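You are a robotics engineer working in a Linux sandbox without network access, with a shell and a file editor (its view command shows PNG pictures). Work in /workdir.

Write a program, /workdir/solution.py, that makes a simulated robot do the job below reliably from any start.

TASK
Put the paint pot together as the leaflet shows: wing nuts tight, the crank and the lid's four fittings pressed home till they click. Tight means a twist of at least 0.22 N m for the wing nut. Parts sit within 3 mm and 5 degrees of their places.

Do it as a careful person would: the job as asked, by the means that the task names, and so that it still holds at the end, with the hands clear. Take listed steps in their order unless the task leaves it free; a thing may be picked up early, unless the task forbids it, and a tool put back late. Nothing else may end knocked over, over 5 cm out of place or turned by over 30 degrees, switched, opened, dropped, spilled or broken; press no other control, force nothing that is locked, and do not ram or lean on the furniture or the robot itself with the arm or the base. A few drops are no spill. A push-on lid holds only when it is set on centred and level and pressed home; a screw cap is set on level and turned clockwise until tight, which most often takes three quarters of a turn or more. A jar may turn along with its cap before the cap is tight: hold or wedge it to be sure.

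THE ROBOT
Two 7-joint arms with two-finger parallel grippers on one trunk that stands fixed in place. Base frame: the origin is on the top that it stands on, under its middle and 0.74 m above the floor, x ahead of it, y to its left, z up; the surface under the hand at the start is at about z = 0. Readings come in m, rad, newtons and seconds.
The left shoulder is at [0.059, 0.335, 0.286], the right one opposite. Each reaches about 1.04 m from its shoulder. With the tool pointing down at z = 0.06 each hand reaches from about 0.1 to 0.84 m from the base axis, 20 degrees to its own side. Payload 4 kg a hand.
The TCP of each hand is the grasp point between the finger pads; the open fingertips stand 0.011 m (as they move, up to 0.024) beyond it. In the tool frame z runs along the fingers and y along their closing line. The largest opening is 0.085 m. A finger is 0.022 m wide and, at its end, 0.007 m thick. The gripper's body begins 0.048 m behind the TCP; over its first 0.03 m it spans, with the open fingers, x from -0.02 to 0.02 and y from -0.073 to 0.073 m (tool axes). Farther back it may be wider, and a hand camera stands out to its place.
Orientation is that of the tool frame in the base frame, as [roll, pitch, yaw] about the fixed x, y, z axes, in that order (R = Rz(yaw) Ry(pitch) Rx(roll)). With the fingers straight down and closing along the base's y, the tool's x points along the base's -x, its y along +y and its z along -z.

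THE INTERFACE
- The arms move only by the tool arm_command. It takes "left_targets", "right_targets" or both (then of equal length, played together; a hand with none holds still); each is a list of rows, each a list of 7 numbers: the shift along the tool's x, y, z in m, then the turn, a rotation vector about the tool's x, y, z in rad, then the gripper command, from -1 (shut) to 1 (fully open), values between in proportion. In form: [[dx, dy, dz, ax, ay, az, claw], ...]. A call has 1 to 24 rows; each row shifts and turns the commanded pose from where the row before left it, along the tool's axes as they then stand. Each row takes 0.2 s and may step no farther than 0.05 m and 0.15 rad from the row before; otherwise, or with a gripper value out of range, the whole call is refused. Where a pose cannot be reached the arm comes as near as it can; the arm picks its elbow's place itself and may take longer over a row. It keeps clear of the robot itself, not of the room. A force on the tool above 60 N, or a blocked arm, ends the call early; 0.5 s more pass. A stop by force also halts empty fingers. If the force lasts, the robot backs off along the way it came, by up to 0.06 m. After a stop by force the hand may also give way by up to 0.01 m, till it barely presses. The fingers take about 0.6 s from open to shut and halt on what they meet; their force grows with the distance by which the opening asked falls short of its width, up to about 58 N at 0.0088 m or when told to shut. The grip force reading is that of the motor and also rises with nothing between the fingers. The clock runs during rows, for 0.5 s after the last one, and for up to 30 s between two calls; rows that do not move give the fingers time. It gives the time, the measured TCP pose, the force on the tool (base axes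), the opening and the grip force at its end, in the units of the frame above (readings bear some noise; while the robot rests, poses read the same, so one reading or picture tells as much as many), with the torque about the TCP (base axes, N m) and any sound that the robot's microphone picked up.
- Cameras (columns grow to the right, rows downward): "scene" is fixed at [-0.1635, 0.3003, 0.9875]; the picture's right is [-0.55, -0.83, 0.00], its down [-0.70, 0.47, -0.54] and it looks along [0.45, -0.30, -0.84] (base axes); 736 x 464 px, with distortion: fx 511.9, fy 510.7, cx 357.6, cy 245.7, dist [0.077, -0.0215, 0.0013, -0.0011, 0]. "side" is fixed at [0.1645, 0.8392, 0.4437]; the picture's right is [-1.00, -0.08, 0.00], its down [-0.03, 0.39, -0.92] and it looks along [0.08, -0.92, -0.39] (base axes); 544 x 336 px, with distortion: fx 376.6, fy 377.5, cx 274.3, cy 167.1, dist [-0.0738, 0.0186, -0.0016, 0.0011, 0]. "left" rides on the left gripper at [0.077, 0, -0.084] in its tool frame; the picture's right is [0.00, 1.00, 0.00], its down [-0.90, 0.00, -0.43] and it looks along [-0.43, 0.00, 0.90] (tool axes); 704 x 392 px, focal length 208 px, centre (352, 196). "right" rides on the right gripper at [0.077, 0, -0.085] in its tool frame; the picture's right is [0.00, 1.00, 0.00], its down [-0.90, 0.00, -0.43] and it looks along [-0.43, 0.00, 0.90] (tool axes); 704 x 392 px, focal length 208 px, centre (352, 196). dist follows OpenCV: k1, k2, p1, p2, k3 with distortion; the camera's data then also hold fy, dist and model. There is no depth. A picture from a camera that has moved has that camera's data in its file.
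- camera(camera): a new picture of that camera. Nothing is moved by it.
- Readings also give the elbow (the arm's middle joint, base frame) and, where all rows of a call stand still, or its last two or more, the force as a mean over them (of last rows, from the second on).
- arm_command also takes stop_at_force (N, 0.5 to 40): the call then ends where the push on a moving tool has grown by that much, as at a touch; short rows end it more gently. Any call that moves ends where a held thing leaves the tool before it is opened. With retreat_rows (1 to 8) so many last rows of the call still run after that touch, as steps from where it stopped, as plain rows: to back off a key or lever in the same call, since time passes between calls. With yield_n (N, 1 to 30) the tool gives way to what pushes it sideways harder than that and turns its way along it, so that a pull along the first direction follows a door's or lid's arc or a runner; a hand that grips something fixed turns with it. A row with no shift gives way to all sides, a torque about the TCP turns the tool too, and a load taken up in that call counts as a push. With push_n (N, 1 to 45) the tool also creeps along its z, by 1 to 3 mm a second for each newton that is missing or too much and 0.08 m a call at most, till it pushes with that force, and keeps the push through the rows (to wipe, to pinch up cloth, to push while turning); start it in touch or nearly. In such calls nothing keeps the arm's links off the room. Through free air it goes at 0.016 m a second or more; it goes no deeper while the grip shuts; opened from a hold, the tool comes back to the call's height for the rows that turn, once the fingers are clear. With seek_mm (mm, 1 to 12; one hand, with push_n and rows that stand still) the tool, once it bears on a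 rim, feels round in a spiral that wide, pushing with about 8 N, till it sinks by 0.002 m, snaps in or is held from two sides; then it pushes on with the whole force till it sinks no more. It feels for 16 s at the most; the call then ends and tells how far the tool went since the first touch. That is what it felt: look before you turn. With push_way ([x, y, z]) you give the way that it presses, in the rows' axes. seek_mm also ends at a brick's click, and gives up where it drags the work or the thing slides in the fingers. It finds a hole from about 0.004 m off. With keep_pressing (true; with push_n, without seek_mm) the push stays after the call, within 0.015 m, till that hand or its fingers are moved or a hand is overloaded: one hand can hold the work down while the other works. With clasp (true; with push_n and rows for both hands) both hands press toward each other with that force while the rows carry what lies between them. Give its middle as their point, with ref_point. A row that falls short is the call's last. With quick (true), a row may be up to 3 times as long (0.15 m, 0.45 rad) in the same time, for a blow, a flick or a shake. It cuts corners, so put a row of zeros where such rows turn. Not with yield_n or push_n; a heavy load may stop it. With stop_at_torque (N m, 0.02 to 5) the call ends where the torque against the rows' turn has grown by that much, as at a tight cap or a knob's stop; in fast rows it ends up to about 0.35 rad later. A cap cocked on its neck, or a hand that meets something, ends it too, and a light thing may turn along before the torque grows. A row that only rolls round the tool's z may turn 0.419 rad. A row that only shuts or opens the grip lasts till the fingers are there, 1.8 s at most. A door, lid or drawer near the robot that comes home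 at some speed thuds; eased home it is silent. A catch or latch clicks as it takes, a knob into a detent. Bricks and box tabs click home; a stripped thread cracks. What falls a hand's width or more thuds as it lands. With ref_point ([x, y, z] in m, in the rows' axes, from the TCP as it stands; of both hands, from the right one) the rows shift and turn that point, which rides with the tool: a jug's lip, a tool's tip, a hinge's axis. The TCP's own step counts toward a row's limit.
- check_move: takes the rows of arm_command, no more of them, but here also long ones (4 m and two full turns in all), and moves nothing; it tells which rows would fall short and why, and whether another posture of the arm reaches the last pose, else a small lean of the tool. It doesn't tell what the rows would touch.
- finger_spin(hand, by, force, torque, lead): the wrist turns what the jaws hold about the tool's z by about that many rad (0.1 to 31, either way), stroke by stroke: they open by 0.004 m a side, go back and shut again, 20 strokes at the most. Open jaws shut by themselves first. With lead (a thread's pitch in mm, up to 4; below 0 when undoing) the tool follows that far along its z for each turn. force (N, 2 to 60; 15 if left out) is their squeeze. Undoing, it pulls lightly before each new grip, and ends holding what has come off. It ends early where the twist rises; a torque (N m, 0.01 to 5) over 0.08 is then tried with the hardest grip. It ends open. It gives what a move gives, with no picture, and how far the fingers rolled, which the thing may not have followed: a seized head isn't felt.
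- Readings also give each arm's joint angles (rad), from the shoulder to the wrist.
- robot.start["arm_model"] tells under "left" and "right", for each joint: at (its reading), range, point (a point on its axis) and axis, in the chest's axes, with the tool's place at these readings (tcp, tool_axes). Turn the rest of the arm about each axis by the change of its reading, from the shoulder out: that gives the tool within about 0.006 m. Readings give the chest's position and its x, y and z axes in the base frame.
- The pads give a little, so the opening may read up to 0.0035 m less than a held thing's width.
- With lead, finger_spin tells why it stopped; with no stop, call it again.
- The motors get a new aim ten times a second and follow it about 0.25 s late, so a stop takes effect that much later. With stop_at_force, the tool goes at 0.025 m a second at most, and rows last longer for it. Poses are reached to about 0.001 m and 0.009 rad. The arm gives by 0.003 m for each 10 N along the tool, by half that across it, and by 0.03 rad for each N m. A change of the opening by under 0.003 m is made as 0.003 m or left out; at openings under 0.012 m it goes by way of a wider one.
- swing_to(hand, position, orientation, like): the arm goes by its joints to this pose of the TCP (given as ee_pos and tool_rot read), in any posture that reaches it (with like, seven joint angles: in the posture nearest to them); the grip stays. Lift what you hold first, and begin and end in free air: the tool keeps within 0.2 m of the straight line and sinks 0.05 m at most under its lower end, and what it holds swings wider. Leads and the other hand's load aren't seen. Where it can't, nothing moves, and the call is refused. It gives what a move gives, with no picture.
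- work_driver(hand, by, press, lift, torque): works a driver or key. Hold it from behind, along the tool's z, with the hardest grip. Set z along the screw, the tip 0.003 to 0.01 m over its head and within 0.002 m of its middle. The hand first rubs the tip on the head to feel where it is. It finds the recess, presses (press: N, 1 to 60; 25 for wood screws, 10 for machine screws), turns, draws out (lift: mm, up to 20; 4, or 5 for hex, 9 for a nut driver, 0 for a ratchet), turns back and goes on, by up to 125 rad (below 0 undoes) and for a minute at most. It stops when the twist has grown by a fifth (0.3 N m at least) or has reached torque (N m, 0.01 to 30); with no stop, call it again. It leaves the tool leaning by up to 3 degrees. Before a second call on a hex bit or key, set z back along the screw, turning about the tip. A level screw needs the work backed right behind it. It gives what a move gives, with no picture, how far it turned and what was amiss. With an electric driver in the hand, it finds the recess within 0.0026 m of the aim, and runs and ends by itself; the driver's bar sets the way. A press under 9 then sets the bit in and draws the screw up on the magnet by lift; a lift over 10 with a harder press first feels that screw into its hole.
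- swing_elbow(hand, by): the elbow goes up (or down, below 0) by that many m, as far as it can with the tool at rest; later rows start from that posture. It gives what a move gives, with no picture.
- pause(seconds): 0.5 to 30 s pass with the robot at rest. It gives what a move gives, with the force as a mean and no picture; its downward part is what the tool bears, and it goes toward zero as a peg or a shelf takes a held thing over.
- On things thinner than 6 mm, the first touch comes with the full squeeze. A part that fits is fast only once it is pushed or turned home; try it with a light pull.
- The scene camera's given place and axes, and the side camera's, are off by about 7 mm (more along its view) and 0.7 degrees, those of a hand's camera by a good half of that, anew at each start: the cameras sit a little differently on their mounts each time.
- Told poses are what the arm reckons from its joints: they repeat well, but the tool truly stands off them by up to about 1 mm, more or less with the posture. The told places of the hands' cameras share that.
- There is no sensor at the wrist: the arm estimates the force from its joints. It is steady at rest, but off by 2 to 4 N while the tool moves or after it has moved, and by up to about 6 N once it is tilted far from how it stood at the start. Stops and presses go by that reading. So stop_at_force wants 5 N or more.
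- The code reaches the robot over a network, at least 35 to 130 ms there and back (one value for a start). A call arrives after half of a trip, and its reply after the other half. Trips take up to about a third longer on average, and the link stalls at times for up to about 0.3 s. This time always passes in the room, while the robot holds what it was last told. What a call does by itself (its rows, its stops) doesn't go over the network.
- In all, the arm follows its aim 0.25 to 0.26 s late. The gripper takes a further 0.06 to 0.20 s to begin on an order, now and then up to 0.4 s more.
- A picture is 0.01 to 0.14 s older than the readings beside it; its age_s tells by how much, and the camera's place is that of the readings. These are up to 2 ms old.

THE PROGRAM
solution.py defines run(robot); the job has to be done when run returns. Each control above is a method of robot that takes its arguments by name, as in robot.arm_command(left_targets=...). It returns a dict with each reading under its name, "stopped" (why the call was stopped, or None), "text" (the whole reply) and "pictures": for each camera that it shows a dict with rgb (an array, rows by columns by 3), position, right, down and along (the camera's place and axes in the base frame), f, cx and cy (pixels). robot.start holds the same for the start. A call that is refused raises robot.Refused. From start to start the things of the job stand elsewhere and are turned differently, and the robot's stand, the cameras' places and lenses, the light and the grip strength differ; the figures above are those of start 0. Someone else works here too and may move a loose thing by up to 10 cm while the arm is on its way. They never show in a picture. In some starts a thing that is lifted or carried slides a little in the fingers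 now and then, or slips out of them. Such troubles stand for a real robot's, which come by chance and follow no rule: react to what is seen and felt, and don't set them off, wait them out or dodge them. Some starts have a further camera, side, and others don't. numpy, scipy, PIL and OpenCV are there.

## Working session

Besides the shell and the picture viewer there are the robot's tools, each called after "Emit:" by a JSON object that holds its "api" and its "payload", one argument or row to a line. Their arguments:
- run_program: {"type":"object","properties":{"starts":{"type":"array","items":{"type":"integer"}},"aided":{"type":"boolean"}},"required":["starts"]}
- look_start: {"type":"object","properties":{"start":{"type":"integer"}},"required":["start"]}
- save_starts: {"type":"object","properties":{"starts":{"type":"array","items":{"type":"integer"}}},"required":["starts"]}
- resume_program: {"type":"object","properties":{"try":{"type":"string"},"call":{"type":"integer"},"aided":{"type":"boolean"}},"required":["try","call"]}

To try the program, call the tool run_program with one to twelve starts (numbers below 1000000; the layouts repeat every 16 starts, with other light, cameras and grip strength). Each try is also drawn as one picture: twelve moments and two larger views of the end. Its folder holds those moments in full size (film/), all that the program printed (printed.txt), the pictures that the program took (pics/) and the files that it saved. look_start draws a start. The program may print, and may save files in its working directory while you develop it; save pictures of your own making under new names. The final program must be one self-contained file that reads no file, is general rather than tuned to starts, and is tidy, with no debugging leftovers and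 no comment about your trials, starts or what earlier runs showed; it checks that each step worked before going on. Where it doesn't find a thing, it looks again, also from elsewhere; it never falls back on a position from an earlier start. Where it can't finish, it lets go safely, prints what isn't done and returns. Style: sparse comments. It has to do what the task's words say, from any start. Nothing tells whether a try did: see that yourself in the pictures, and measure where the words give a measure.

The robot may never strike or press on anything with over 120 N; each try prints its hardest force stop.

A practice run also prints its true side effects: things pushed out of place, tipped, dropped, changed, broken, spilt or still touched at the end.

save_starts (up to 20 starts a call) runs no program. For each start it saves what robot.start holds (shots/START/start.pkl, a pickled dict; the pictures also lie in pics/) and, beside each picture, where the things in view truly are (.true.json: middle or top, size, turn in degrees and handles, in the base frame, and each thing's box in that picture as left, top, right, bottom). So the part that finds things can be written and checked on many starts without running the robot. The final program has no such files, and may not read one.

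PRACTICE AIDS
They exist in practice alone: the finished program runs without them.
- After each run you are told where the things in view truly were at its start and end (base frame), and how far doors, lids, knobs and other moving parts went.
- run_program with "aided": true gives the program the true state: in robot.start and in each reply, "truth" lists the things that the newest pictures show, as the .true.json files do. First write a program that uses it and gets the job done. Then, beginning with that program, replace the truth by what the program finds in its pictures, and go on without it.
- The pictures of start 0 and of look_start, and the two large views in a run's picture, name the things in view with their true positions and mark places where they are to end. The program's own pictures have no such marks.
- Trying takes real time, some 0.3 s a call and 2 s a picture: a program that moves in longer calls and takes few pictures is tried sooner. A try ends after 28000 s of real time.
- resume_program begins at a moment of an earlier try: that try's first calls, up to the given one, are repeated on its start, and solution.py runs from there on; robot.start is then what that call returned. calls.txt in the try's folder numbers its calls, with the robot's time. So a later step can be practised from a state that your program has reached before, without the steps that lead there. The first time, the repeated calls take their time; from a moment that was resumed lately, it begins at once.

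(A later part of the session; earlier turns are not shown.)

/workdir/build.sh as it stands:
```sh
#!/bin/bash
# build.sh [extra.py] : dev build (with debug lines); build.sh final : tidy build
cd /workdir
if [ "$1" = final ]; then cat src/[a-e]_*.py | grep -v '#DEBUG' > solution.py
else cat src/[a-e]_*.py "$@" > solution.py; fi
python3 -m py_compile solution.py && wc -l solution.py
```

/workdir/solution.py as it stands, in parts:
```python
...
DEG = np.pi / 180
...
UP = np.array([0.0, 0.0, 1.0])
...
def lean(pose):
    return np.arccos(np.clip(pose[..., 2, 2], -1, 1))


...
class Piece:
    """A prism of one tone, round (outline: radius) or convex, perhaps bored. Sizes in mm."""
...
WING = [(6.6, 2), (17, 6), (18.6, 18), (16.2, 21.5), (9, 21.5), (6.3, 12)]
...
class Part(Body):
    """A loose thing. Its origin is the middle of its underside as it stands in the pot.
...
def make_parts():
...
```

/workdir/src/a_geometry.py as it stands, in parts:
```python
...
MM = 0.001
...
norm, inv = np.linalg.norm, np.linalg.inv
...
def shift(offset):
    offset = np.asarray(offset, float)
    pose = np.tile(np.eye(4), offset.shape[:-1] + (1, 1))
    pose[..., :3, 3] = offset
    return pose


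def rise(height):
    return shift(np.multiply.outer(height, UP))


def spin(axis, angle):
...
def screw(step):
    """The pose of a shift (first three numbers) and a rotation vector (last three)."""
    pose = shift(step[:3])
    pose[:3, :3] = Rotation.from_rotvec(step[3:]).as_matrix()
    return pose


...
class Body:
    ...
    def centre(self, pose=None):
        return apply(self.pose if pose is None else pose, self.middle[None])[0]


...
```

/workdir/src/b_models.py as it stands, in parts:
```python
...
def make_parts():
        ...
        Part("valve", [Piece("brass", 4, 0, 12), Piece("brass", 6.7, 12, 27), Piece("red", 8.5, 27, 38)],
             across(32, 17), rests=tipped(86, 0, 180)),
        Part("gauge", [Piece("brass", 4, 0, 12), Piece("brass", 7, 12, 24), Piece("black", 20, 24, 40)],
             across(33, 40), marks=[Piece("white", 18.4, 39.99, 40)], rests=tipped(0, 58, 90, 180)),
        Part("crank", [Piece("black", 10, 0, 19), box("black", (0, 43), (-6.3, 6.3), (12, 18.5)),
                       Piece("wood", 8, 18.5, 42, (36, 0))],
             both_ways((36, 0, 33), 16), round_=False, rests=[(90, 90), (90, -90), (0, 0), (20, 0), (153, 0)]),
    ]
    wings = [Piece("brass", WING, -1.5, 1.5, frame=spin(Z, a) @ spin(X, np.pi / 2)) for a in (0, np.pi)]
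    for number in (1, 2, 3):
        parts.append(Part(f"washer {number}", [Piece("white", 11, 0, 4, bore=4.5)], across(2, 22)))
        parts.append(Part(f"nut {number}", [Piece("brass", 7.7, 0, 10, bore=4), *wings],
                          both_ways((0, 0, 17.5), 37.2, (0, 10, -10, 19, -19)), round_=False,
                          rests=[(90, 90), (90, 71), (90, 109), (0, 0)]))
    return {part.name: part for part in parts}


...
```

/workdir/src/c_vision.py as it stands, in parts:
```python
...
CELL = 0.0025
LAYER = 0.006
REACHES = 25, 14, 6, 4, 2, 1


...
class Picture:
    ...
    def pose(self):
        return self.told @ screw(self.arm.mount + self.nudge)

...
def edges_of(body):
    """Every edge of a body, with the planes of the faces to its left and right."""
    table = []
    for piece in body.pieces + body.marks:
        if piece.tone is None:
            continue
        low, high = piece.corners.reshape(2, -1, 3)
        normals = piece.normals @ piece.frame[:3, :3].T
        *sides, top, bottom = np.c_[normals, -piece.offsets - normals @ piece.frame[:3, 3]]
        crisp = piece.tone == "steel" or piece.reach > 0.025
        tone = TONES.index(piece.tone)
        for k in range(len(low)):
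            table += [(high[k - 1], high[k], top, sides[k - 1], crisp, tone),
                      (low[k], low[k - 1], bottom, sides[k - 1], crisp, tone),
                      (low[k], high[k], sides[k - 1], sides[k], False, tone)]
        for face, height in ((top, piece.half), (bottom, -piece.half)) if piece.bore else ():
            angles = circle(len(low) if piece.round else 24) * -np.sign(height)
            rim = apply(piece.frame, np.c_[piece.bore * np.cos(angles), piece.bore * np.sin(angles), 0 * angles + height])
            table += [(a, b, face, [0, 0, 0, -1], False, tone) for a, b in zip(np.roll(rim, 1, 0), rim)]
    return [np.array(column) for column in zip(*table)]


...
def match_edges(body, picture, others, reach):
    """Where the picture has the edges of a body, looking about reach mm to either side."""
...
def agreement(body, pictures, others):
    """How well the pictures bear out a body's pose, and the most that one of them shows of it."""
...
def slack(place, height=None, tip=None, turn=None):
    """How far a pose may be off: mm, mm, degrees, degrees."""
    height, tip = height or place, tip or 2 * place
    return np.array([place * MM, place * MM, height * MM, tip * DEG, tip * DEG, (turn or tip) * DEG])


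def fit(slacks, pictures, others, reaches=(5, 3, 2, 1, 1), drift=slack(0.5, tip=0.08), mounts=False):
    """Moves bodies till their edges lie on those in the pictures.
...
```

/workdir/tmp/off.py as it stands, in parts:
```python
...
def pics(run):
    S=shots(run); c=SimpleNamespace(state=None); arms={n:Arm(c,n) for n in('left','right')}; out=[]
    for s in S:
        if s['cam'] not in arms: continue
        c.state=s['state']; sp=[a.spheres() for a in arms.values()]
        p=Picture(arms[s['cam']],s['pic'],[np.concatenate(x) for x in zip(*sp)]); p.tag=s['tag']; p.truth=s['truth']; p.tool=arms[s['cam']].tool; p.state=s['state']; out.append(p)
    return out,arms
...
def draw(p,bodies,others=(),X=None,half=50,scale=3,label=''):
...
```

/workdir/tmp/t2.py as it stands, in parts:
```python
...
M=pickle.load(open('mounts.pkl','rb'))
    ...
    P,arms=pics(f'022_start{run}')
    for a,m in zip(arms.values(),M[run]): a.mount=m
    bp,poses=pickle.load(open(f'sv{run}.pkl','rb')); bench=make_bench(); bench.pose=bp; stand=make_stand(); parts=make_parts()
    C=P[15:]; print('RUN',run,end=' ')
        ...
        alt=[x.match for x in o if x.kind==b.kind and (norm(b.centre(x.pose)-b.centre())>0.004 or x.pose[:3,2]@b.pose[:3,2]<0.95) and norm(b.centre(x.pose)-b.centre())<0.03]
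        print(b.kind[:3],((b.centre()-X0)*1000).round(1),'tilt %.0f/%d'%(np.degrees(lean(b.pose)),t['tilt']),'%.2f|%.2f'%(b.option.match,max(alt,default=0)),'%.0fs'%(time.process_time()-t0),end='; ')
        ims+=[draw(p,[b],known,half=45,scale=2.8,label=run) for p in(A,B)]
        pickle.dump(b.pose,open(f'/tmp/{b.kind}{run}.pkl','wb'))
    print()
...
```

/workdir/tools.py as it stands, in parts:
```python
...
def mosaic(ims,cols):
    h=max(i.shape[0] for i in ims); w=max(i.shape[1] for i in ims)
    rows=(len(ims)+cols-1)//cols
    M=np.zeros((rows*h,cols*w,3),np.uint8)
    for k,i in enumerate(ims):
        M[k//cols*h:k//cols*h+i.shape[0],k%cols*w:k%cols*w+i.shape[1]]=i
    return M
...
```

```bash
cd /workdir/tmp && (python3 t2.py valve,coupler,gauge 16 17 18 19 21 23 25 26 27 28 31 > o1 2>&1; cp m.png m1.png) & cd /workdir/tmp && sleep 1 && python3 t2.py nut 16 17 18 19 21 23 25 26 27 28 31 > o2 2>&1; cp m.png m2.png; wait; cat o1 o2 | sed 's/  */ /g; s/\[ /[/g'
```

```text
RUN 16 cou [-0.8 0.2 1.1] tilt 88/90 0.76|0.36 1s; val [-1.5 0.8 0.2] tilt 81/86 0.74|0.24 1s; gau [-0.6 0.7 1.3] tilt 1/0 0.67|0.33 2s; 
RUN 17 gau [-0.7 0.6 0.6] tilt 1/0 0.63|0.14 1s; cou [-0.6 -0.4 0.8] tilt 90/90 0.68|0.35 2s; val [0.6 -0.1 1.1] tilt 91/86 0.58|0.19 1s; 
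RUN 18 gau [-0.2 0.7 -0.1] tilt 2/0 0.73|0.16 1s; val [1.3 -0.1 0.1] tilt 84/86 0.66|0.23 1s; cou [0.4 -1.5 0.1] tilt 91/90 0.68|0.66 1s; 
RUN 19 cou [0.3 -0.3 0.6] tilt 91/90 0.68|0.27 1s; gau [-0.2 -0.4 0.1] tilt 1/0 0.79|0.41 1s; val [-0.4 -0.5 -0.7] tilt 83/86 0.71|0.41 1s; 
RUN 21 val [-0.4 -0.9 0.2] tilt 84/86 0.76|0.38 3s; cou [0.4 -0.2 0.8] tilt 89/90 0.68|0.74 1s; gau [0.5 0.6 0.6] tilt 0/0 0.80|0.11 1s; 
RUN 23 gau [-0.3 0.5 0.5] tilt 1/0 0.83|0.36 1s; cou [0.2 0.8 1.1] tilt 93/90 0.82|0.29 1s; 
RUN 25 gau [0.2 0.8 0.9] tilt 1/0 0.78|0.10 1s; cou [-0.1 0.4 0.4] tilt 88/90 0.83|0.18 1s; val [0.4 0.9 0.8] tilt 85/86 0.80|0.19 1s; 
RUN 26 gau [-0.7 0.2 1.5] tilt 0/0 0.78|0.13 2s; cou [-1.9 -0.1 1.1] tilt 93/90 0.77|0.00 2s; val [-0.7 -0.6 0.8] tilt 88/86 0.77|0.32 1s; 
RUN 27 val [-0.8 -1.3 0.7] tilt 84/86 0.73|0.23 2s; cou [-0.2 -0.5 1.6] tilt 95/90 0.75|0.77 2s; gau [-0.4 0.4 1.1] tilt 1/0 0.72|0.13 2s; 
RUN 28 val [-0.7 -1.1 0.4] tilt 82/86 0.72|0.35 3s; gau [-0.3 -0.5 1.4] tilt 2/0 0.70|0.14 1s; cou [0.2 0.4 1. ] tilt 93/90 0.75|0.20 1s; 
RUN 31 cou [-0. 0.1 1.5] tilt 91/90 0.72|0.20 1s; gau [0.3 1.2 -2.4] tilt 179/180 0.75|0.27 2s; val [-0.1 0.7 -0.1] tilt 83/86 0.70|0.31 1s; 
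RUN 16 nut [-0.5 0.4 0.6] tilt 89/90 0.75|0.45 2s; nut [-0.6 0.7 0.4] tilt 89/90 0.72|0.35 1s; nut [0.5 0.5 -1.8] tilt 92/90 0.75|0.28 1s; 
RUN 17 nut [0.3 0.7 -0.2] tilt 92/90 0.68|0.37 1s; nut [0.5 -0.1 1.1] tilt 86/90 0.72|0.41 1s; nut [-1. -0.9 -1.1] tilt 92/90 0.83|0.41 1s; 
RUN 18 nut [0.5 0.1 0.6] tilt 91/90 0.65|0.44 3s; nut [0. -0.3 -0.3] tilt 95/90 0.69|0.32 1s; nut [-0.1 0.4 -0.9] tilt 95/90 0.80|0.38 1s; 
RUN 19 nut [0.1 -0.4 -0. ] tilt 90/90 0.74|0.39 1s; 
RUN 21 nut [0. 0.3 0.8] tilt 90/90 0.71|0.39 2s; nut [0. -0.3 0.9] tilt 92/90 0.67|0.34 1s; nut [-0.7 -0.3 -0.7] tilt 87/90 0.80|0.33 1s; 
RUN 23 nut [-0.1 -1.3 1. ] tilt 82/90 0.64|0.48 1s; nut [0. 0.6 0.7] tilt 88/90 0.83|0.33 1s; nut [-0. 0. 1.2] tilt 91/90 0.70|0.38 1s; 
RUN 25 nut [0.4 0.5 1.4] tilt 94/90 0.64|0.34 1s; nut [-0.4 0.2 0.8] tilt 91/90 0.86|0.37 1s; nut [-44. 86.7 -2.5] tilt 91/72 0.76|0.42 1s; 
RUN 26 nut [-0.6 -0.9 1.2] tilt 90/90 0.74|0.55 1s; nut [-1.1 -0.9 0.9] tilt 83/90 0.68|0.36 2s; nut [-1.1 0.4 0.2] tilt 88/90 0.69|0.40 1s; 
RUN 27 nut [-0.7 -0.7 0.6] tilt 90/90 0.84|0.41 1s; nut [-0.7 -3.6 -0.2] tilt 82/90 0.58|0.41 1s; nut [-0.7 -0.5 0. ] tilt 93/90 0.79|0.39 1s; 
RUN 28 nut [0.7 -0.1 1.5] tilt 89/90 0.75|0.44 1s; nut [-0. -0.6 1.4] tilt 92/90 0.82|0.40 2s; nut [-0.2 0.6 1.2] tilt 92/90 0.72|0.41 1s; 
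RUN 31 nut [-0.2 0.9 0.4] tilt 91/90 0.78|0.35 1s; nut [0.6 -0.2 1.1] tilt 86/84 0.76|0.48 1s; nut [0.8 0.6 -0.9] tilt 92/90 0.83|0.33 1s; 
```

```bash
cd /workdir/tmp && sed -i 's/half=45,scale=2.8/half=HALF,scale=128\/HALF/; s/^want=/import os; HALF=int(os.environ.get("H",45)); want=/; s/ims+=\[draw(p,\[b\],known,\(.*\)) for p in(A,B)\]/ims+=[draw(p,bb,known,X=b.centre(),\1) for p in(A,B) for bb in ([[b],[]] if os.environ.get("RAW") else [[b]])]/' t2.py && RAW=1 H=32 python3 t2.py coupler 18 21 27 25 > /dev/null && cp m.png m1.png &&  RAW=1 H=32 python3 t2.py nut 27 > /dev/null && python3 -c "
import cv2,numpy as np
cv2.imwrite('m.png',np.vstack([cv2.imread('m1.png'),cv2.imread('m.png')]))"
```

```text
(no output)
```

View /workdir/tmp/m.png

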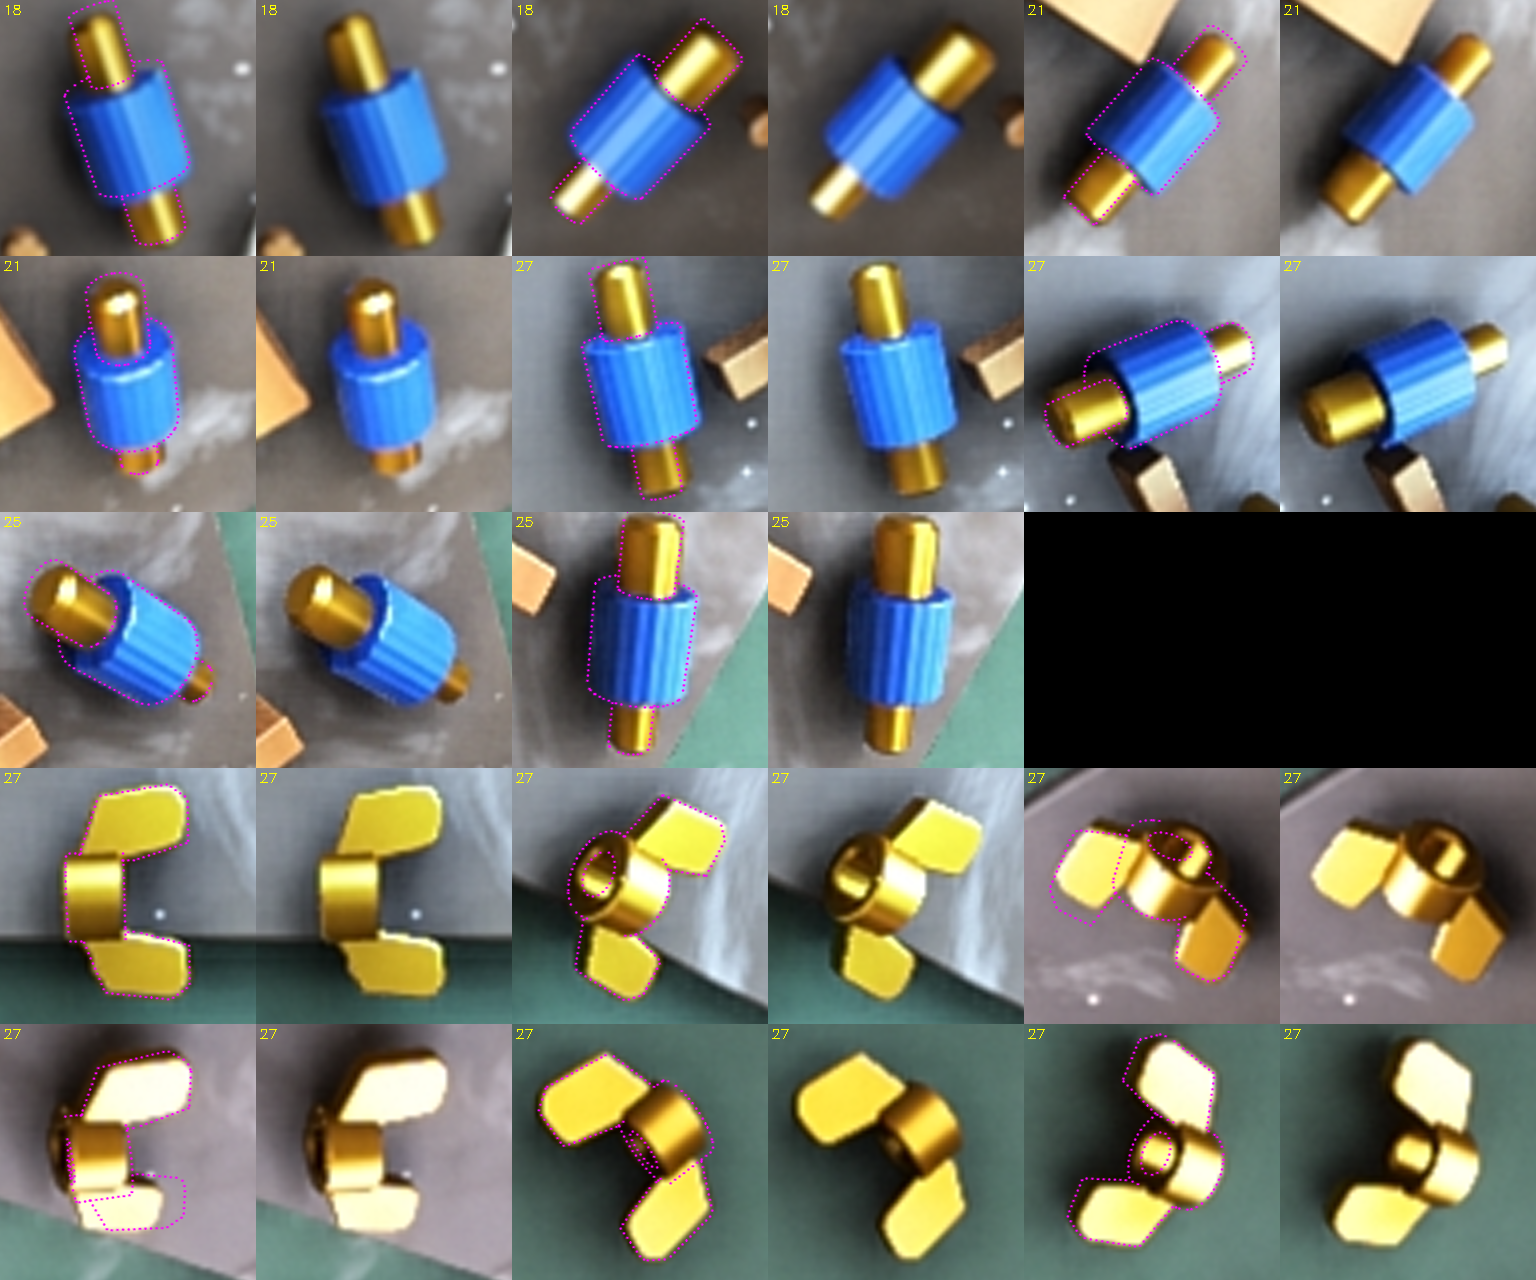

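```bash
cd /workdir && cat >> src/c_vision.py <<'EOF'


def polish(part, pictures, others, random, tries=12):
    """Refits a part from poses near its own and keeps the best; returns how well that agrees."""
    best, score = part.pose, -1.0
    for attempt in range(tries):
        nudge = random.normal(size=6) * slack(2, 2.5, 0.25 / part.reach) * (attempt > 0)
        part.pose = shift(part.centre(best)) @ screw(nudge) @ shift(-part.centre(best)) @ best
        fit({part: slack(4, tip=0.2 / part.reach)}, pictures, others, (4, 2, 1, 1))
        match = agreement(part, pictures, others)[0]
        if match > score + 0.01:
            best, score = part.pose, match
    part.pose = best
    if part.kind == "coupler" and end_for_end(part, pictures, others):
        part.pose = best @ rise(2 * part.middle[2]) @ spin(X, np.pi)
    fit({part: slack(2, tip=0.1 / part.reach)}, pictures, others, (2, 1, 1))
    return agreement(part, pictures, others)[0]


def end_for_end(coupler, pictures, others):
    """Whether the end taken for the coupler's stem is in truth its thicker top."""
    excess, weight = np.zeros(2), np.full(2, 0.1)
    for match in filter(None, (match_edges(coupler, picture, others, 2.5) for picture in pictures)):
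        pixel = norm(match.picture.pose[:3, 3] - coupler.centre()) / match.picture.lens[0, 0]
        shares = (np.abs(match.points[:, 2] - [[0.006], [0.036]]) < 0.0045) * match.strength
        excess += shares @ match.offsets * pixel
        weight += shares.sum(1)
    stem, top = excess / weight
    print("[ends %.2f]" % ((stem - top) / MM), end=" ")  #DEBUG
    return stem - top > MM
EOF
./build.sh && cd tmp && python3 - <<'EOF'
s=open('t2.py').read()
s=s.replace("        alt=[","        m2=polish(b,[A,B],known+[p for p in near if p.pose is not None],np.random.default_rng(0))\n        alt=[").replace("'%.2f|%.2f'%(b.option.match,max(alt,default=0))","'%.2f>%.2f'%(b.option.match,m2)").replace(",'%.0fs'%(time.process_time()-t0)","")
open('t2.py','w').write(s)
EOF
(python3 t2.py coupler,crank 16 17 18 19 21 23 25 26 27 28 31 > o1 2>&1; cp m.png m1.png) & cd /workdir/tmp && sleep 3 && python3 t2.py nut 19 23 25 26 27 > o2 2>&1; cp m.png m2.png; wait; cat o1 o2 | sed 's/  */ /g; s/\[ /[/g'; python3 - <<'EOF'
from off import *
P,_=pics('022_start25')
for p in P:
    if p.tag in('wing nut',) or p is P[6] or p is P[2]: print(p.tag,[(t['centre'],t['tilt']) for t in p.truth if t['name']=='wing nut'])
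EOF
```

```text
1036 solution.py
RUN 16 [ends -0.88] cou [-0.9 0.4 0.6] tilt 88/90 0.76>0.73; cra [-1. 0.3 0.9] tilt 90/90 0.74>0.73; 
RUN 17 [ends 1.32] cou [-0.5 -0.2 1.6] tilt 91/90 0.68>0.74; cra [0.3 0.1 0. ] tilt 88/90 0.80>0.82; 
RUN 18 cra [-0.6 1.1 -0.7] tilt 94/89 0.76>0.78; [ends -0.30] cou [0.2 -1. 0.1] tilt 88/90 0.68>0.71; 
RUN 19 [ends 0.31] cou [0.3 -0.2 0.6] tilt 91/90 0.68>0.69; cra [0.3 -1. 0.1] tilt 91/90 0.79>0.79; 
RUN 21 cra [2.3 2.8 -2.2] tilt 85/90 0.77>0.78; [ends 1.68] cou [0.4 -0.3 1. ] tilt 94/90 0.68>0.72; 
RUN 23 [ends -0.59] cou [0.2 0.8 1.2] tilt 93/90 0.82>0.81; cra [-0.3 0.9 0.7] tilt 88/90 0.80>0.81; 
RUN 25 cra [0.7 0.2 1.3] tilt 96/94 0.59>0.78; [ends -0.44] cou [0. 0.4 0.5] tilt 89/90 0.83>0.81; 
RUN 26 cra [-1.5 -1. 0.6] tilt 93/90 0.75>0.74; [ends -0.13] cou [-1.8 -0.1 1.3] tilt 93/90 0.77>0.75; 
RUN 27 [ends 1.76] cou [0.1 -0.5 1.5] tilt 88/90 0.75>0.77; cra [0. 0. 0.4] tilt 88/90 0.70>0.74; 
RUN 28 cra [0.3 0.1 0.9] tilt 92/90 0.76>0.75; [ends -0.11] cou [0.2 0.4 1.1] tilt 94/90 0.75>0.74; 
RUN 31 [ends -0.44] cou [-0. 0.2 1.9] tilt 92/90 0.72>0.74; cra [1.2 0.6 1.3] tilt 117/119 0.67>0.72; 
RUN 19 nut [0.2 -0.4 0.1] tilt 90/90 0.74>0.75; 
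RUN 23 nut [-0.3 -0.7 1.2] tilt 74/90 0.64>0.67; nut [0.1 0.6 0.7] tilt 87/90 0.83>0.82; nut [0.1 0.2 1.1] tilt 90/90 0.70>0.69; 
RUN 25 nut [0.4 0.5 1.5] tilt 95/90 0.64>0.65; nut [-0.4 0.2 0.8] tilt 91/90 0.86>0.85; nut [-44. 86.7 -2.5] tilt 91/72 0.76>0.77; 
RUN 26 nut [-0.4 -0.7 1.1] tilt 89/90 0.74>0.75; nut [-1.2 -1. 1.4] tilt 77/90 0.68>0.72; nut [-1.2 0.4 0.1] tilt 89/90 0.69>0.69; 
RUN 27 nut [-0.7 -0.7 0.7] tilt 90/90 0.84>0.85; nut [-1. -3.6 -0.1] tilt 79/90 0.58>0.53; nut [-0.9 -1. -0.3] tilt 93/90 0.79>0.80; 
survey [([0.144, 0.041, 0.011], 72), ([0.238, 0.215, 0.02], 90), ([0.1, 0.128, 0.008], 90)]
survey [([0.144, 0.041, 0.011], 72), ([0.238, 0.215, 0.02], 90), ([0.1, 0.128, 0.008], 90)]
wing nut [([0.144, 0.041, 0.011], 72), ([0.238, 0.215, 0.02], 90), ([0.1, 0.128, 0.008], 90)]
wing nut [([0.144, 0.041, 0.011], 72), ([0.238, 0.215, 0.02], 90), ([0.1, 0.128, 0.008], 90)]
wing nut [([0.144, 0.041, 0.011], 72), ([0.238, 0.215, 0.02], 90), ([0.1, 0.128, 0.008], 90)]
wing nut [([0.144, 0.041, 0.011], 72), ([0.238, 0.215, 0.02], 90), ([0.1, 0.128, 0.008], 90)]
wing nut [([0.144, 0.041, 0.011], 72), ([0.238, 0.215, 0.02], 90), ([0.1, 0.128, 0.008], 90)]
wing nut [([0.144, 0.041, 0.011], 72), ([0.238, 0.215, 0.02], 90), ([0.1, 0.128, 0.008], 90)]
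```

```bash
cd /workdir && sed -i 's/return stem - top > MM/return stem - top > 0.8 * MM/' src/c_vision.py && ./build.sh && cd tmp && RAW=1 H=32 python3 t2.py nut 23 26 > /dev/null; cp m.png m1.png; python3 - <<'EOF'
from off import *
P,_=pics('022_start25')
ims=[draw(p,[],X=[0.144,0.041,0.011],half=64,scale=2) for p in P if p.tag=='wing nut']
cv2.imwrite('m.png',np.vstack([cv2.imread('m1.png'),mosaic(ims,6)]))
EOF
```

```text
1036 solution.py
```

View /workdir/tmp/m.png

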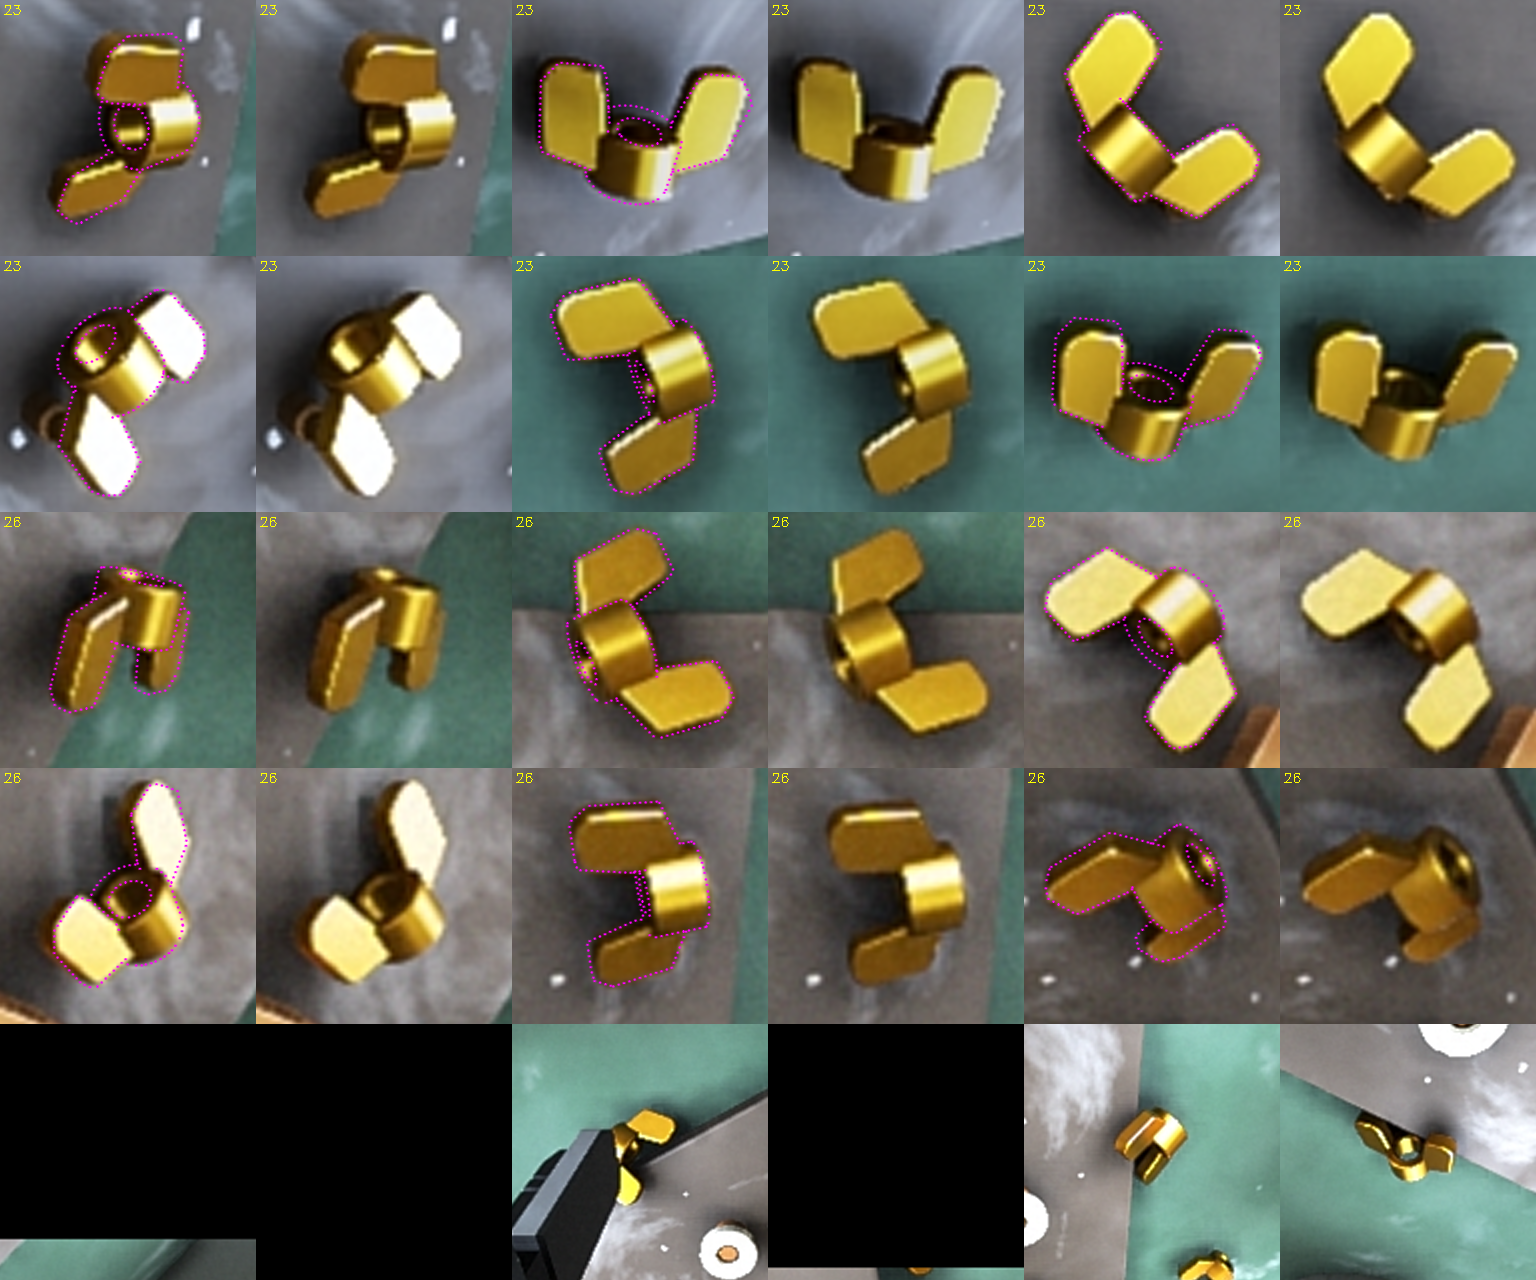

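```bash
cd /workdir/tmp && python3 - <<'EOF'
s=open('t2.py').read()
s=s.replace("        pickle.dump(b.pose,open(f'/tmp/{b.kind}{run}.pkl','wb'))","        if norm(b.centre()-X0)<0.006:\n            A.state=B.state=None\n            with open(f'/tmp/set_{b.kind}.pk','ab') as f: pickle.dump((run,A,B,b.pose,t,bp),f)")
s=s.replace("    for a,m in zip(arms.values(),M[run]): a.mount=m","    for a,m in zip(arms.values(),M[run]): a.mount=m\n    for p in P: p.arm=SimpleNamespace(mount=p.arm.mount)")
open('t2.py','w').write(s)
EOF
rm -f /tmp/set_*.pk; (python3 t2.py coupler,crank,valve,gauge 16 17 18 19 21 23 25 26 27 28 31 > o1 2>&1) & cd /workdir/tmp;  python3 t2.py nut 16 17 18 19 21 23 25 26 27 28 31 > o2 2>&1; wait; tail -n1 o1 o2; cat > t3.py <<'EOF'
from off import *
import solution as S
def load(kind):
    out=[]
    with open(f'/tmp/set_{kind}.pk','rb') as f:
        try:
            while True: out.append(pickle.load(f))
        except EOFError: return out
def level(b,tip):
    z=b.pose[:3,2]; ax=np.cross(UP,z); ax/=norm(ax)+1e-9
    b.pose=shift(b.centre())@screw(np.r_[0,0,0,ax*(tip-lean(b.pose))])@shift(-b.centre())@b.pose
def test(b,D,show=True):
    E=[]
    for run,A,B,pose,t,bp in D:
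        b.pose=pose; level(b,t['tilt']*DEG); b.pose=shift(t['centre']-b.centre())@b.pose
        fit({b:slack(4,tip=12)},[A,B],[],(3,2,1,1,1,1)); E.append([*(b.centre()-t['centre'])*1000,np.degrees(lean(b.pose))-t['tilt'],agreement(b,[A,B],[])[0]])
    E=np.array(E)
    if show: print('n',len(E),'mean',E.mean(0).round(2),'sd',E.std(0).round(2),'max',np.abs(E).max(0).round(1))
    return E
def nut(t=1.5,W=WING,r=7.7,h=10,bore=4,bot=0):
    wings=[Piece("brass",W,-t,t,frame=spin(Z,a)@spin(X,np.pi/2)) for a in(0,np.pi)]
    b=Part('nut',[Piece('brass',r,bot,h,bore=bore),*wings]); b.middle=np.array([0,0,0.01075]); return b
if __name__=='__main__':
    D=load('nut'); print(D[0][4])
    for t in(0.3,1,1.5,2,2.5): print(t,end=' '); test(nut(t),D)
    for k in('valve','coupler','gauge','crank'): D=load(k); print(k,D[0][4]['size'],end=' '); test(make_parts()[k],D)
EOF
python3 t3.py
```

```text
==> o1 <==
TypeError: unhashable type: 'types.SimpleNamespace'

==> o2 <==
TypeError: unhashable type: 'types.SimpleNamespace'Traceback (most recent call last):
  File "/workdir/tmp/t3.py", line 24, in <module>
    D=load('nut'); print(D[0][4])
  File "/workdir/tmp/t3.py", line 5, in load
    with open(f'/tmp/set_{kind}.pk','rb') as f:
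         ~~~~^^^^^^^^^^^^^^^^^^^^^^^^^^^^
FileNotFoundError: [Errno 2] No such file or directory: '/tmp/set_nut.pk'
```

```bash
cd /workdir/tmp && sed -i 's/    for p in P: p.arm=SimpleNamespace(mount=p.arm.mount)/    for a in arms.values(): a.cell=None/' t2.py; (python3 t2.py coupler,crank,valve,gauge 16 17 18 19 21 23 25 26 27 28 31 > o1 2>&1) & cd /workdir/tmp;  python3 t2.py nut 16 17 18 19 21 23 25 26 27 28 31 > o2 2>&1; wait; python3 t3.py
```

```text
{'name': 'wing nut', 'centre': [0.168, 0.13, 0.008], 'size': [0.037, 0.016, 0.022], 'yaw': -146.0, 'tilt': 90, 'foot_top_z': [0.0, 0.016]}
0.3 n 30 mean [-0.12 -0.17  1.02 -0.13  0.77] sd [0.55 0.55 1.03 2.21 0.07] max [1.3 1.2 2.7 4.4 0.8]
1 n 30 mean [-0.1  -0.09  0.62  0.1   0.76] sd [0.58 0.55 0.94 2.   0.06] max [1.2 1.3 2.1 4.9 0.9]
1.5 n 30 mean [-0.11 -0.09  0.35  0.25  0.74] sd [0.59 0.55 0.88 2.46 0.06] max [1.2 1.3 1.7 5.8 0.9]
2 n 30 mean [-0.13 -0.09  0.08  0.73  0.73] sd [0.58 0.59 0.96 1.91 0.07] max [1.1 1.2 2.  6.7 0.9]
2.5 n 30 mean [-0.13 -0.12 -0.27  0.93  0.71] sd [0.58 0.61 1.02 2.52 0.07] max [1.2 1.2 2.8 7.5 0.8]
valve [0.017, 0.017, 0.038] n 10 mean [-0.21 -0.19  0.39 -1.69  0.73] sd [0.67 0.79 0.7  2.64 0.06] max [1.  1.3 1.6 4.2 0.8]
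coupler [0.018, 0.018, 0.042] n 11 mean [-0.16 -0.01  0.92  0.92  0.75] sd [0.63 0.5  0.52 2.09 0.03] max [1.8 0.9 1.7 3.7 0.8]
gauge [0.04, 0.04, 0.04] n 11 mean [-0.21  0.4   0.4   0.91  0.75] sd [0.5  0.6  1.34 0.79 0.06] max [1.1 1.7 3.6 2.3 0.8]
crank [0.054, 0.02, 0.043] n 11 mean [-0.02  0.04  0.56  0.15  0.76] sd [0.69 0.53 0.41 1.67 0.03] max [1.5 1.  1.4 3.2 0.8]
```

```bash
cd /workdir && python3 - <<'EOF'
s=open('src/c_vision.py').read()
s=s.replace('''        for k in range(len(low)):
            table += [(high[k - 1], high[k], top, sides[k - 1], crisp, tone),
                      (low[k], low[k - 1], bottom, sides[k - 1], crisp, tone),
                      (low[k], high[k], sides[k - 1], sides[k], False, tone)]
''','''        if piece.tone == "brass" and not piece.round:
            sides = [UNSEEN] * len(sides)
        for k in range(len(low)):
            table += [(high[k - 1], high[k], top, sides[k - 1], crisp, tone),
                      (low[k], low[k - 1], bottom, sides[k - 1], crisp, tone),
                      (low[k], high[k], sides[k - 1], sides[k], False, tone)]
''').replace("face, [0, 0, 0, -1], False","face, UNSEEN, False").replace("LAYER = 0.006\n","LAYER = 0.006\nUNSEEN = [0, 0, 0, -1]\n")
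open('src/c_vision.py','w').write(s)
EOF
./build.sh; cd tmp; cat > v.py <<'EOF'
from t3 import *
D=load('nut')
for t in(1.5,2,2.5): print(t,end=' '); test(nut(t),D)
v=np.array([2.0,*np.ravel(WING),7.7,10,4,0]); mk=lambda v:nut(v[0],v[1:13].reshape(-1,2),*v[13:])
def sc(v):
    b=mk(v); tot=0
    for d in D:
        b.pose=d[3]; tot+=agreement(b,d[1:3],[])[0]
    return tot/len(D)
def refit(v):
    b=mk(v)
    for k,d in enumerate(D):
        b.pose=d[3]; level(b,d[4]['tilt']*DEG); fit({b:slack(4,tip=5)},d[1:3],[],(2,1,1)); D[k]=(*d[:3],b.pose,*d[4:])
for it,st in enumerate((0.6,0.5,0.3,0.3)):
    refit(v); best=sc(v)
    for k in range(1,len(v)):
        for s in(st,-st):
            w=v.copy(); w[k]+=s; x=sc(w)
            if x>best+0.0003: best,v=x,w; break
    print(best,v.round(1))
test(mk(v),D)
EOF
python3 v.py
```

```text
1039 solution.py
1.5 n 30 mean [-0.11 -0.18  0.34 -0.09  0.81] sd [0.54 0.54 0.82 1.46 0.04] max [1.2 1.1 1.7 4.1 0.9]
2 n 30 mean [-0.08 -0.18 -0.01  0.32  0.81] sd [0.55 0.54 0.81 1.28 0.04] max [1.2 1.  2.  3.3 0.9]
2.5 n 30 mean [-0.06 -0.2  -0.41  0.56  0.81] sd [0.57 0.55 0.82 1.25 0.04] max [1.3 1.1 2.3 3.5 0.9]
0.8083437572817583 [ 2.   7.2  2.  17.   6.  18.6 18.6 16.2 21.5  9.  20.9  6.3 12.   7.7 10.   4.   0.6]
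0.8203672312668812 [ 2.   6.7  2.  17.   6.  18.6 18.1 16.2 21.5  9.  20.9  6.3 12.   7.7 10.   4.   0.6]
0.8248042925855513 [ 2.   6.7  2.  17.   6.3 18.6 18.1 16.2 21.5  8.7 20.9  6.3 12.   7.7  9.7  3.7  0.6]
0.8262626811375562 [ 2.   6.7  2.  17.   6.3 18.6 18.4 16.2 21.5  8.7 20.9  6.3 12.   7.7  9.7  4.   0.6]
n 30 mean [-0.02 -0.25  0.36  0.8   0.83] sd [0.57 0.53 0.74 1.61 0.04] max [1.3 1.1 1.9 5.8 0.9]
```

```bash
cd /workdir && sed -i 's/Piece("brass", WING, -1.5, 1.5,/Piece("brass", WING, -2, 2,/; s/Piece("brass", 7.7, 0, 10, bore=4), \*wings/Piece("brass", 7.8, 0, 10, bore=4), *wings/' src/b_models.py; ls runs runs/007_start0 tmp; cat runs/007_start0/printed.txt | cut -c1-220 | head -50; cat tmp/e1.py | head -70
```

```text
runs:
002_start0
003_start0
004_start0
005_start0
006_start0
007_start0
008_start0
009_start0
010_start0
010_start1
010_start2
010_start3
010_start4
010_start5
011_start0
012_start0
013_start0
014_start0
015_start0
016_start0
017_start0
018_start0
019_start0
020_start0
021_start0
022_start16
022_start17
022_start18
022_start19
022_start21
022_start23
022_start25
022_start26
022_start27
022_start28
022_start30
022_start31

runs/007_start0:
calls.txt
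film
film.png
pics
printed.txt
shots.pkl
solution.py

tmp:
a.png
b.png
cam0.pkl
dry.py
e1.py
e2.py
exp_base.py
m.png
m0.png
m1.png
m2.png
m3.png
mounts.pkl
o1
o2
off.py
sh.py
sv16.pkl
sv17.pkl
sv18.pkl
sv19.pkl
sv21.pkl
sv23.pkl
sv25.pkl
sv26.pkl
sv27.pkl
sv28.pkl
sv31.pkl
t.py
t2.py
t3.py
v.py
v2.py
right at [ 0.4204 -0.35    0.2503] err [0.4 0.  0.3] [-0.03 -0.    0.09] None 2.4 F [0.9, 0.4, -0.2] gap 0.0236
   TRUE pot liner [0.455, -0.345, 0.061] -90.0 0 [0.012, 0.109]
right at [ 0.4544 -0.3992  0.1597] err [-0.6 -0.2 -0.3] [-0.    0.11 -0.  ] None 3.6 F [1.0, 0.0, 0.4] gap 0.0236
   TRUE pot liner [0.455, -0.345, 0.061] -90.0 0 [0.012, 0.109]
right at [ 0.4548 -0.3988  0.1237] err [-0.2  0.2 -0.3] [-0.06 -0.11  0.  ] None 4.9 F [0.9, -0.2, 0.8] gap 0.0236
grip right -1 0.004 54.1 6.0 [1.0, -0.4, 0.9]
right at [ 0.4544 -0.3992  0.2804] err [-0.6 -0.2  0.4] [-0.11 -0.    0.  ] None 7.3 F [1.5, -0.7, -0.2] gap 0.004
   TRUE pot liner [0.454, -0.347, 0.217] -90.0 0 [0.168, 0.266]
right at [ 0.3719 -0.1992  0.2803] err [ 1.9 -0.2  0.3] [ 0.3   0.   -0.13] None 9.7 F [0.9, -0.3, -0.5] gap 0.004
right at [ 0.3698 -0.199   0.2402] err [-0.2 -0.   0.2] [0. 0. 0.] None 11.2 F [0.8, -2.0, 0.6] gap 0.004
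   TRUE pot liner [0.37, -0.146, 0.177] -90.0 0 [0.128, 0.226]
right at [ 0.3696 -0.1989  0.1362] err [-0.4  0.1  1.2] [-0.06 -0.11 -0.  ] None 16.3 F [1.3, -0.1, 4.9] gap 0.004
   TRUE pot liner [0.37, -0.146, 0.073] -90.0 0 [0.024, 0.122]
grip right -0.7186400937866354 0.012 0.0 17.9 [1.5, 1.5, 1.2]
right at [ 0.3696 -0.1991  0.238 ] err [-0.4 -0.1 -2. ] [ 0.06 -0.11  0.  ] None 19.1 F [0.0, -0.4, -0.1] gap 0.012
   TRUE pot liner [0.37, -0.146, 0.069] -90.0 0 [0.02, 0.117]
   TRUE paint pot [0.37, -0.145, 0.078] -90.0 0 [0.012, 0.144]
   TRUE paint stirrer [0.161, -0.068, 0.077] -130.0 0 [0.0, 0.154]
right at [ 0.161  -0.068   0.2407] err [0.  0.  0.7] [-0.24  0.    0.17] None 21.1 F [1.7, -0.5, 1.2] gap 0.0348
right at [ 0.1613 -0.0679  0.15  ] err [0.3 0.1 0. ] [-0.02  0.14 -0.11] None 22.3 F [0.8, 0.1, 1.7] gap 0.0348
grip right -1 0.008 57.9 23.4 [1.0, -0.4, 1.1]
right at [ 0.1607 -0.0683  0.3104] err [-0.3 -0.3  0.4] [ 0.08  0.09 -0.11] None 24.8 F [1.5, -0.5, -0.3] gap 0.008
   TRUE paint stirrer [0.16, -0.068, 0.237] -130.0 0 [0.16, 0.314]
right at [ 0.3696 -0.1439  0.3103] err [-0.4  1.1  0.3] [-0.03 -0.12  0.  ] None 27.2 F [0.2, -1.3, -1.6] gap 0.0076
right at [ 0.3711 -0.1452  0.1891] err [ 1.1 -0.2 -0.9] [-0.03 -0.12  0.  ] None 29.1 F [-0.3, 0.7, -0.1] gap 0.0076
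right at [ 0.3706 -0.145   0.1778] err [ 0.6  0.  22.8] [-0.03 -0.12  0.  ] stopped in row 4 (right hand): the force on the tool changed by as much as was asked; the commanded pose now lies on the row's line, as far alon
grip right -0.29660023446658856 0.0296 0.0 31.5 [1.6, 0.7, 0.5]
right at [ 0.37   -0.1459  0.2402] err [ 0.  -0.9  0.2] [-0.01 -0.19  0.  ] None 32.5 F [0.3, -0.1, -2.5] gap 0.0296
   TRUE pot liner [0.37, -0.146, 0.069] -90.0 0 [0.02, 0.117]
   TRUE paint stirrer [0.37, -0.145, 0.101] -134.0 0 [0.024, 0.178]
   TRUE paint pot [0.37, -0.145, 0.078] -90.0 0 [0.012, 0.144]
   TRUE lid gasket [0.3, -0.475, 0.025] -90.0 0 [0.022, 0.028]
right at [ 0.3001 -0.4137  0.2396] err [ 0.1  0.3 -0.4] [0.44 0.   0.09] None 36.0 F [1.3, 1.0, 0.4] gap 0.0296
right at [ 0.2986 -0.4147  0.0422] err [-1.4 -0.7  0.2] [-0.09  0.4   0.09] None 37.5 F [1.2, -0.1, 0.3] gap 0.0296
grip right -1 0.012 57.6 38.7 [1.4, -0.3, -0.2]
right at [ 0.3009 -0.4134  0.2302] err [0.9 0.6 0.2] [-0.21  0.29  0.03] None 40.4 F [1.0, 0.0, -1.0] gap 0.012
   TRUE lid gasket [0.301, -0.475, 0.213] -91.0 0 [0.209, 0.216]
right at [ 0.3703 -0.0837  0.2296] err [ 0.3  0.3 -0.4] [ 0.03 -0.11 -0.21] None 42.6 F [0.7, 0.4, 0.9] gap 0.012
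right at [ 0.3702 -0.0844  0.1455] err [ 0.2 -0.4  0.5] [ 0.09 -0.11 -0.09] None 43.8 F [-0.7, -0.3, 1.0] gap 0.012
right at [ 0.3705 -0.0847  0.1413] err [ 0.5 -0.7 11.3] [ 0.09 -0.11 -0.09] stopped in row 4 (right hand): the force on the tool changed by as much as was asked; the commanded pose now lies on the row's line, as far alon
grip right -0.4372801875732708 0.0244 0.0 46.1 [0.9, -0.5, 2.8]
right at [ 0.37   -0.0831  0.2402] err [0.  0.9 0.2] [-0.18  0.11  0.47] None 47.5 F [1.3, -1.1, -0.3] gap 0.0244
   TRUE paint stirrer [0.37, -0.145, 0.101] -134.0 0 [0.024, 0.178]
   TRUE lid gasket [0.37, -0.145, 0.115] -92.0 0 [0.112, 0.118]
right at [ 0.3481 -0.4205  0.2799] err [-1.9 -0.5 -0.1] [ 0.21 -0.17 -0.15] None 49.9 F [0.8, 0.5, -1.0] gap 0.0244
   TRUE pot lid [0.43, 0.085, 0.04] -90.0 0 [0.022, 0.058]
left at [0.4305 0.0861 0.2009] err [0.5 1.1 0.9] [-0.08 -0.22 -0.32] None 52.3 F [-0.9, 1.6, -1.5] gap 0.0452
left at [0.4285 0.0843 0.0624] err [-1.5 -0.7 -0.6] [0.25 0.21 0.2 ] None 53.7 F [-0.2, 1.0, -1.6] gap 0.0452
grip left -1 0.03 57.2 56.1 [-1.9, 1.6, -1.2]
left at [0.4299 0.0853 0.2297] err [-0.1  0.3 -0.3] [0.08 0.22 0.2 ] None 57.4 F [0.4, 0.9, -6.4] gap 0.03
def sync(c):
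    r=c.snap('scene')
    for t in r['truth']:
        if t['name']=='pot lid': print('   LID',t); c.parts['lid'].pose=shift([*t['centre'][:2],0.118])@spin(Z,(t['yaw']+90)*DEG)
        if t['name']=='paint pot': print('   POT',t); c.parts['pot'].pose=shift([*t['centre'][:2],0.012])@spin(Z,(t['yaw']+90)*DEG)
NAMES={'tube':'pickup tube','coupler':'air coupler','valve':'relief valve','gauge':'pressure gauge','crank':'stirrer crank'}
def fitting(c,name,port,z,hover):
    [park(c,a) for a in c.arms if abs(a.tool[1,3])<0.3]; part=c.parts[name]; sync(c); lid=c.parts['lid'].pose
    seat=lid@shift(np.r_[PORTS[port] if port else (0,0),z]*MM)
    T=tgt(seat,hover=hover)
    if name=='crank': T.seats=seat@spin(Z,np.array([0,30,60])*DEG)
    m=fetch(c,part,T); a=m.arm; g=m.place.seat@inv(a.grip)
    a.settle(rise(hover-0.02)@g); c.snap(a.name,'over '+name); c.tell(NAMES[name],cam=a.name)
    st=a.line(rise(-0.004)@g,0.004,stop_at_force=6); say(a,'in'); print('   above seat',a.tool[2,3]-g[2,3]); c.snap(a.name,'in '+name); c.tell(NAMES[name],cam=a.name)
    way=(-a.tool[2,:3]).tolist()
    for n in (15,30,45):
        a.rows([np.zeros(6)]*6,push_n=n,push_way=way); say(a,'push %d'%n); print('   above seat',a.tool[2,3]-g[2,3]); c.tell(NAMES[name],cam=a.name)
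        if 'click' in a.cell.state['text']: break
    print(c.state['text'])
    let_go(c,part,m,up=0.07); part.pose=m.place.seat; c.tell(NAMES[name],cam=a.name)
def run(robot):
    c=Cell(robot); P=start0(c); L,R=c.arms
    c.parts['nut 2'].pose=shift(P+np.r_[STUDS[0]*MM,0.128])@spin(Z,69*DEG)
    L.open_to(0.05); L.settle(rise(0.08)@L.tool); park(c,L)
    for args in (('tube','white',15.5-90,0.115),('coupler','blue',3.5,0.04),('valve','red',3.5,0.04),('gauge','black',3.5,0.04),('crank',None,44,0.045)):
        try: fitting(c,*args)
        except (Setback,AttributeError,IndexError) as e: print('FAIL',args,repr(e)); 
```

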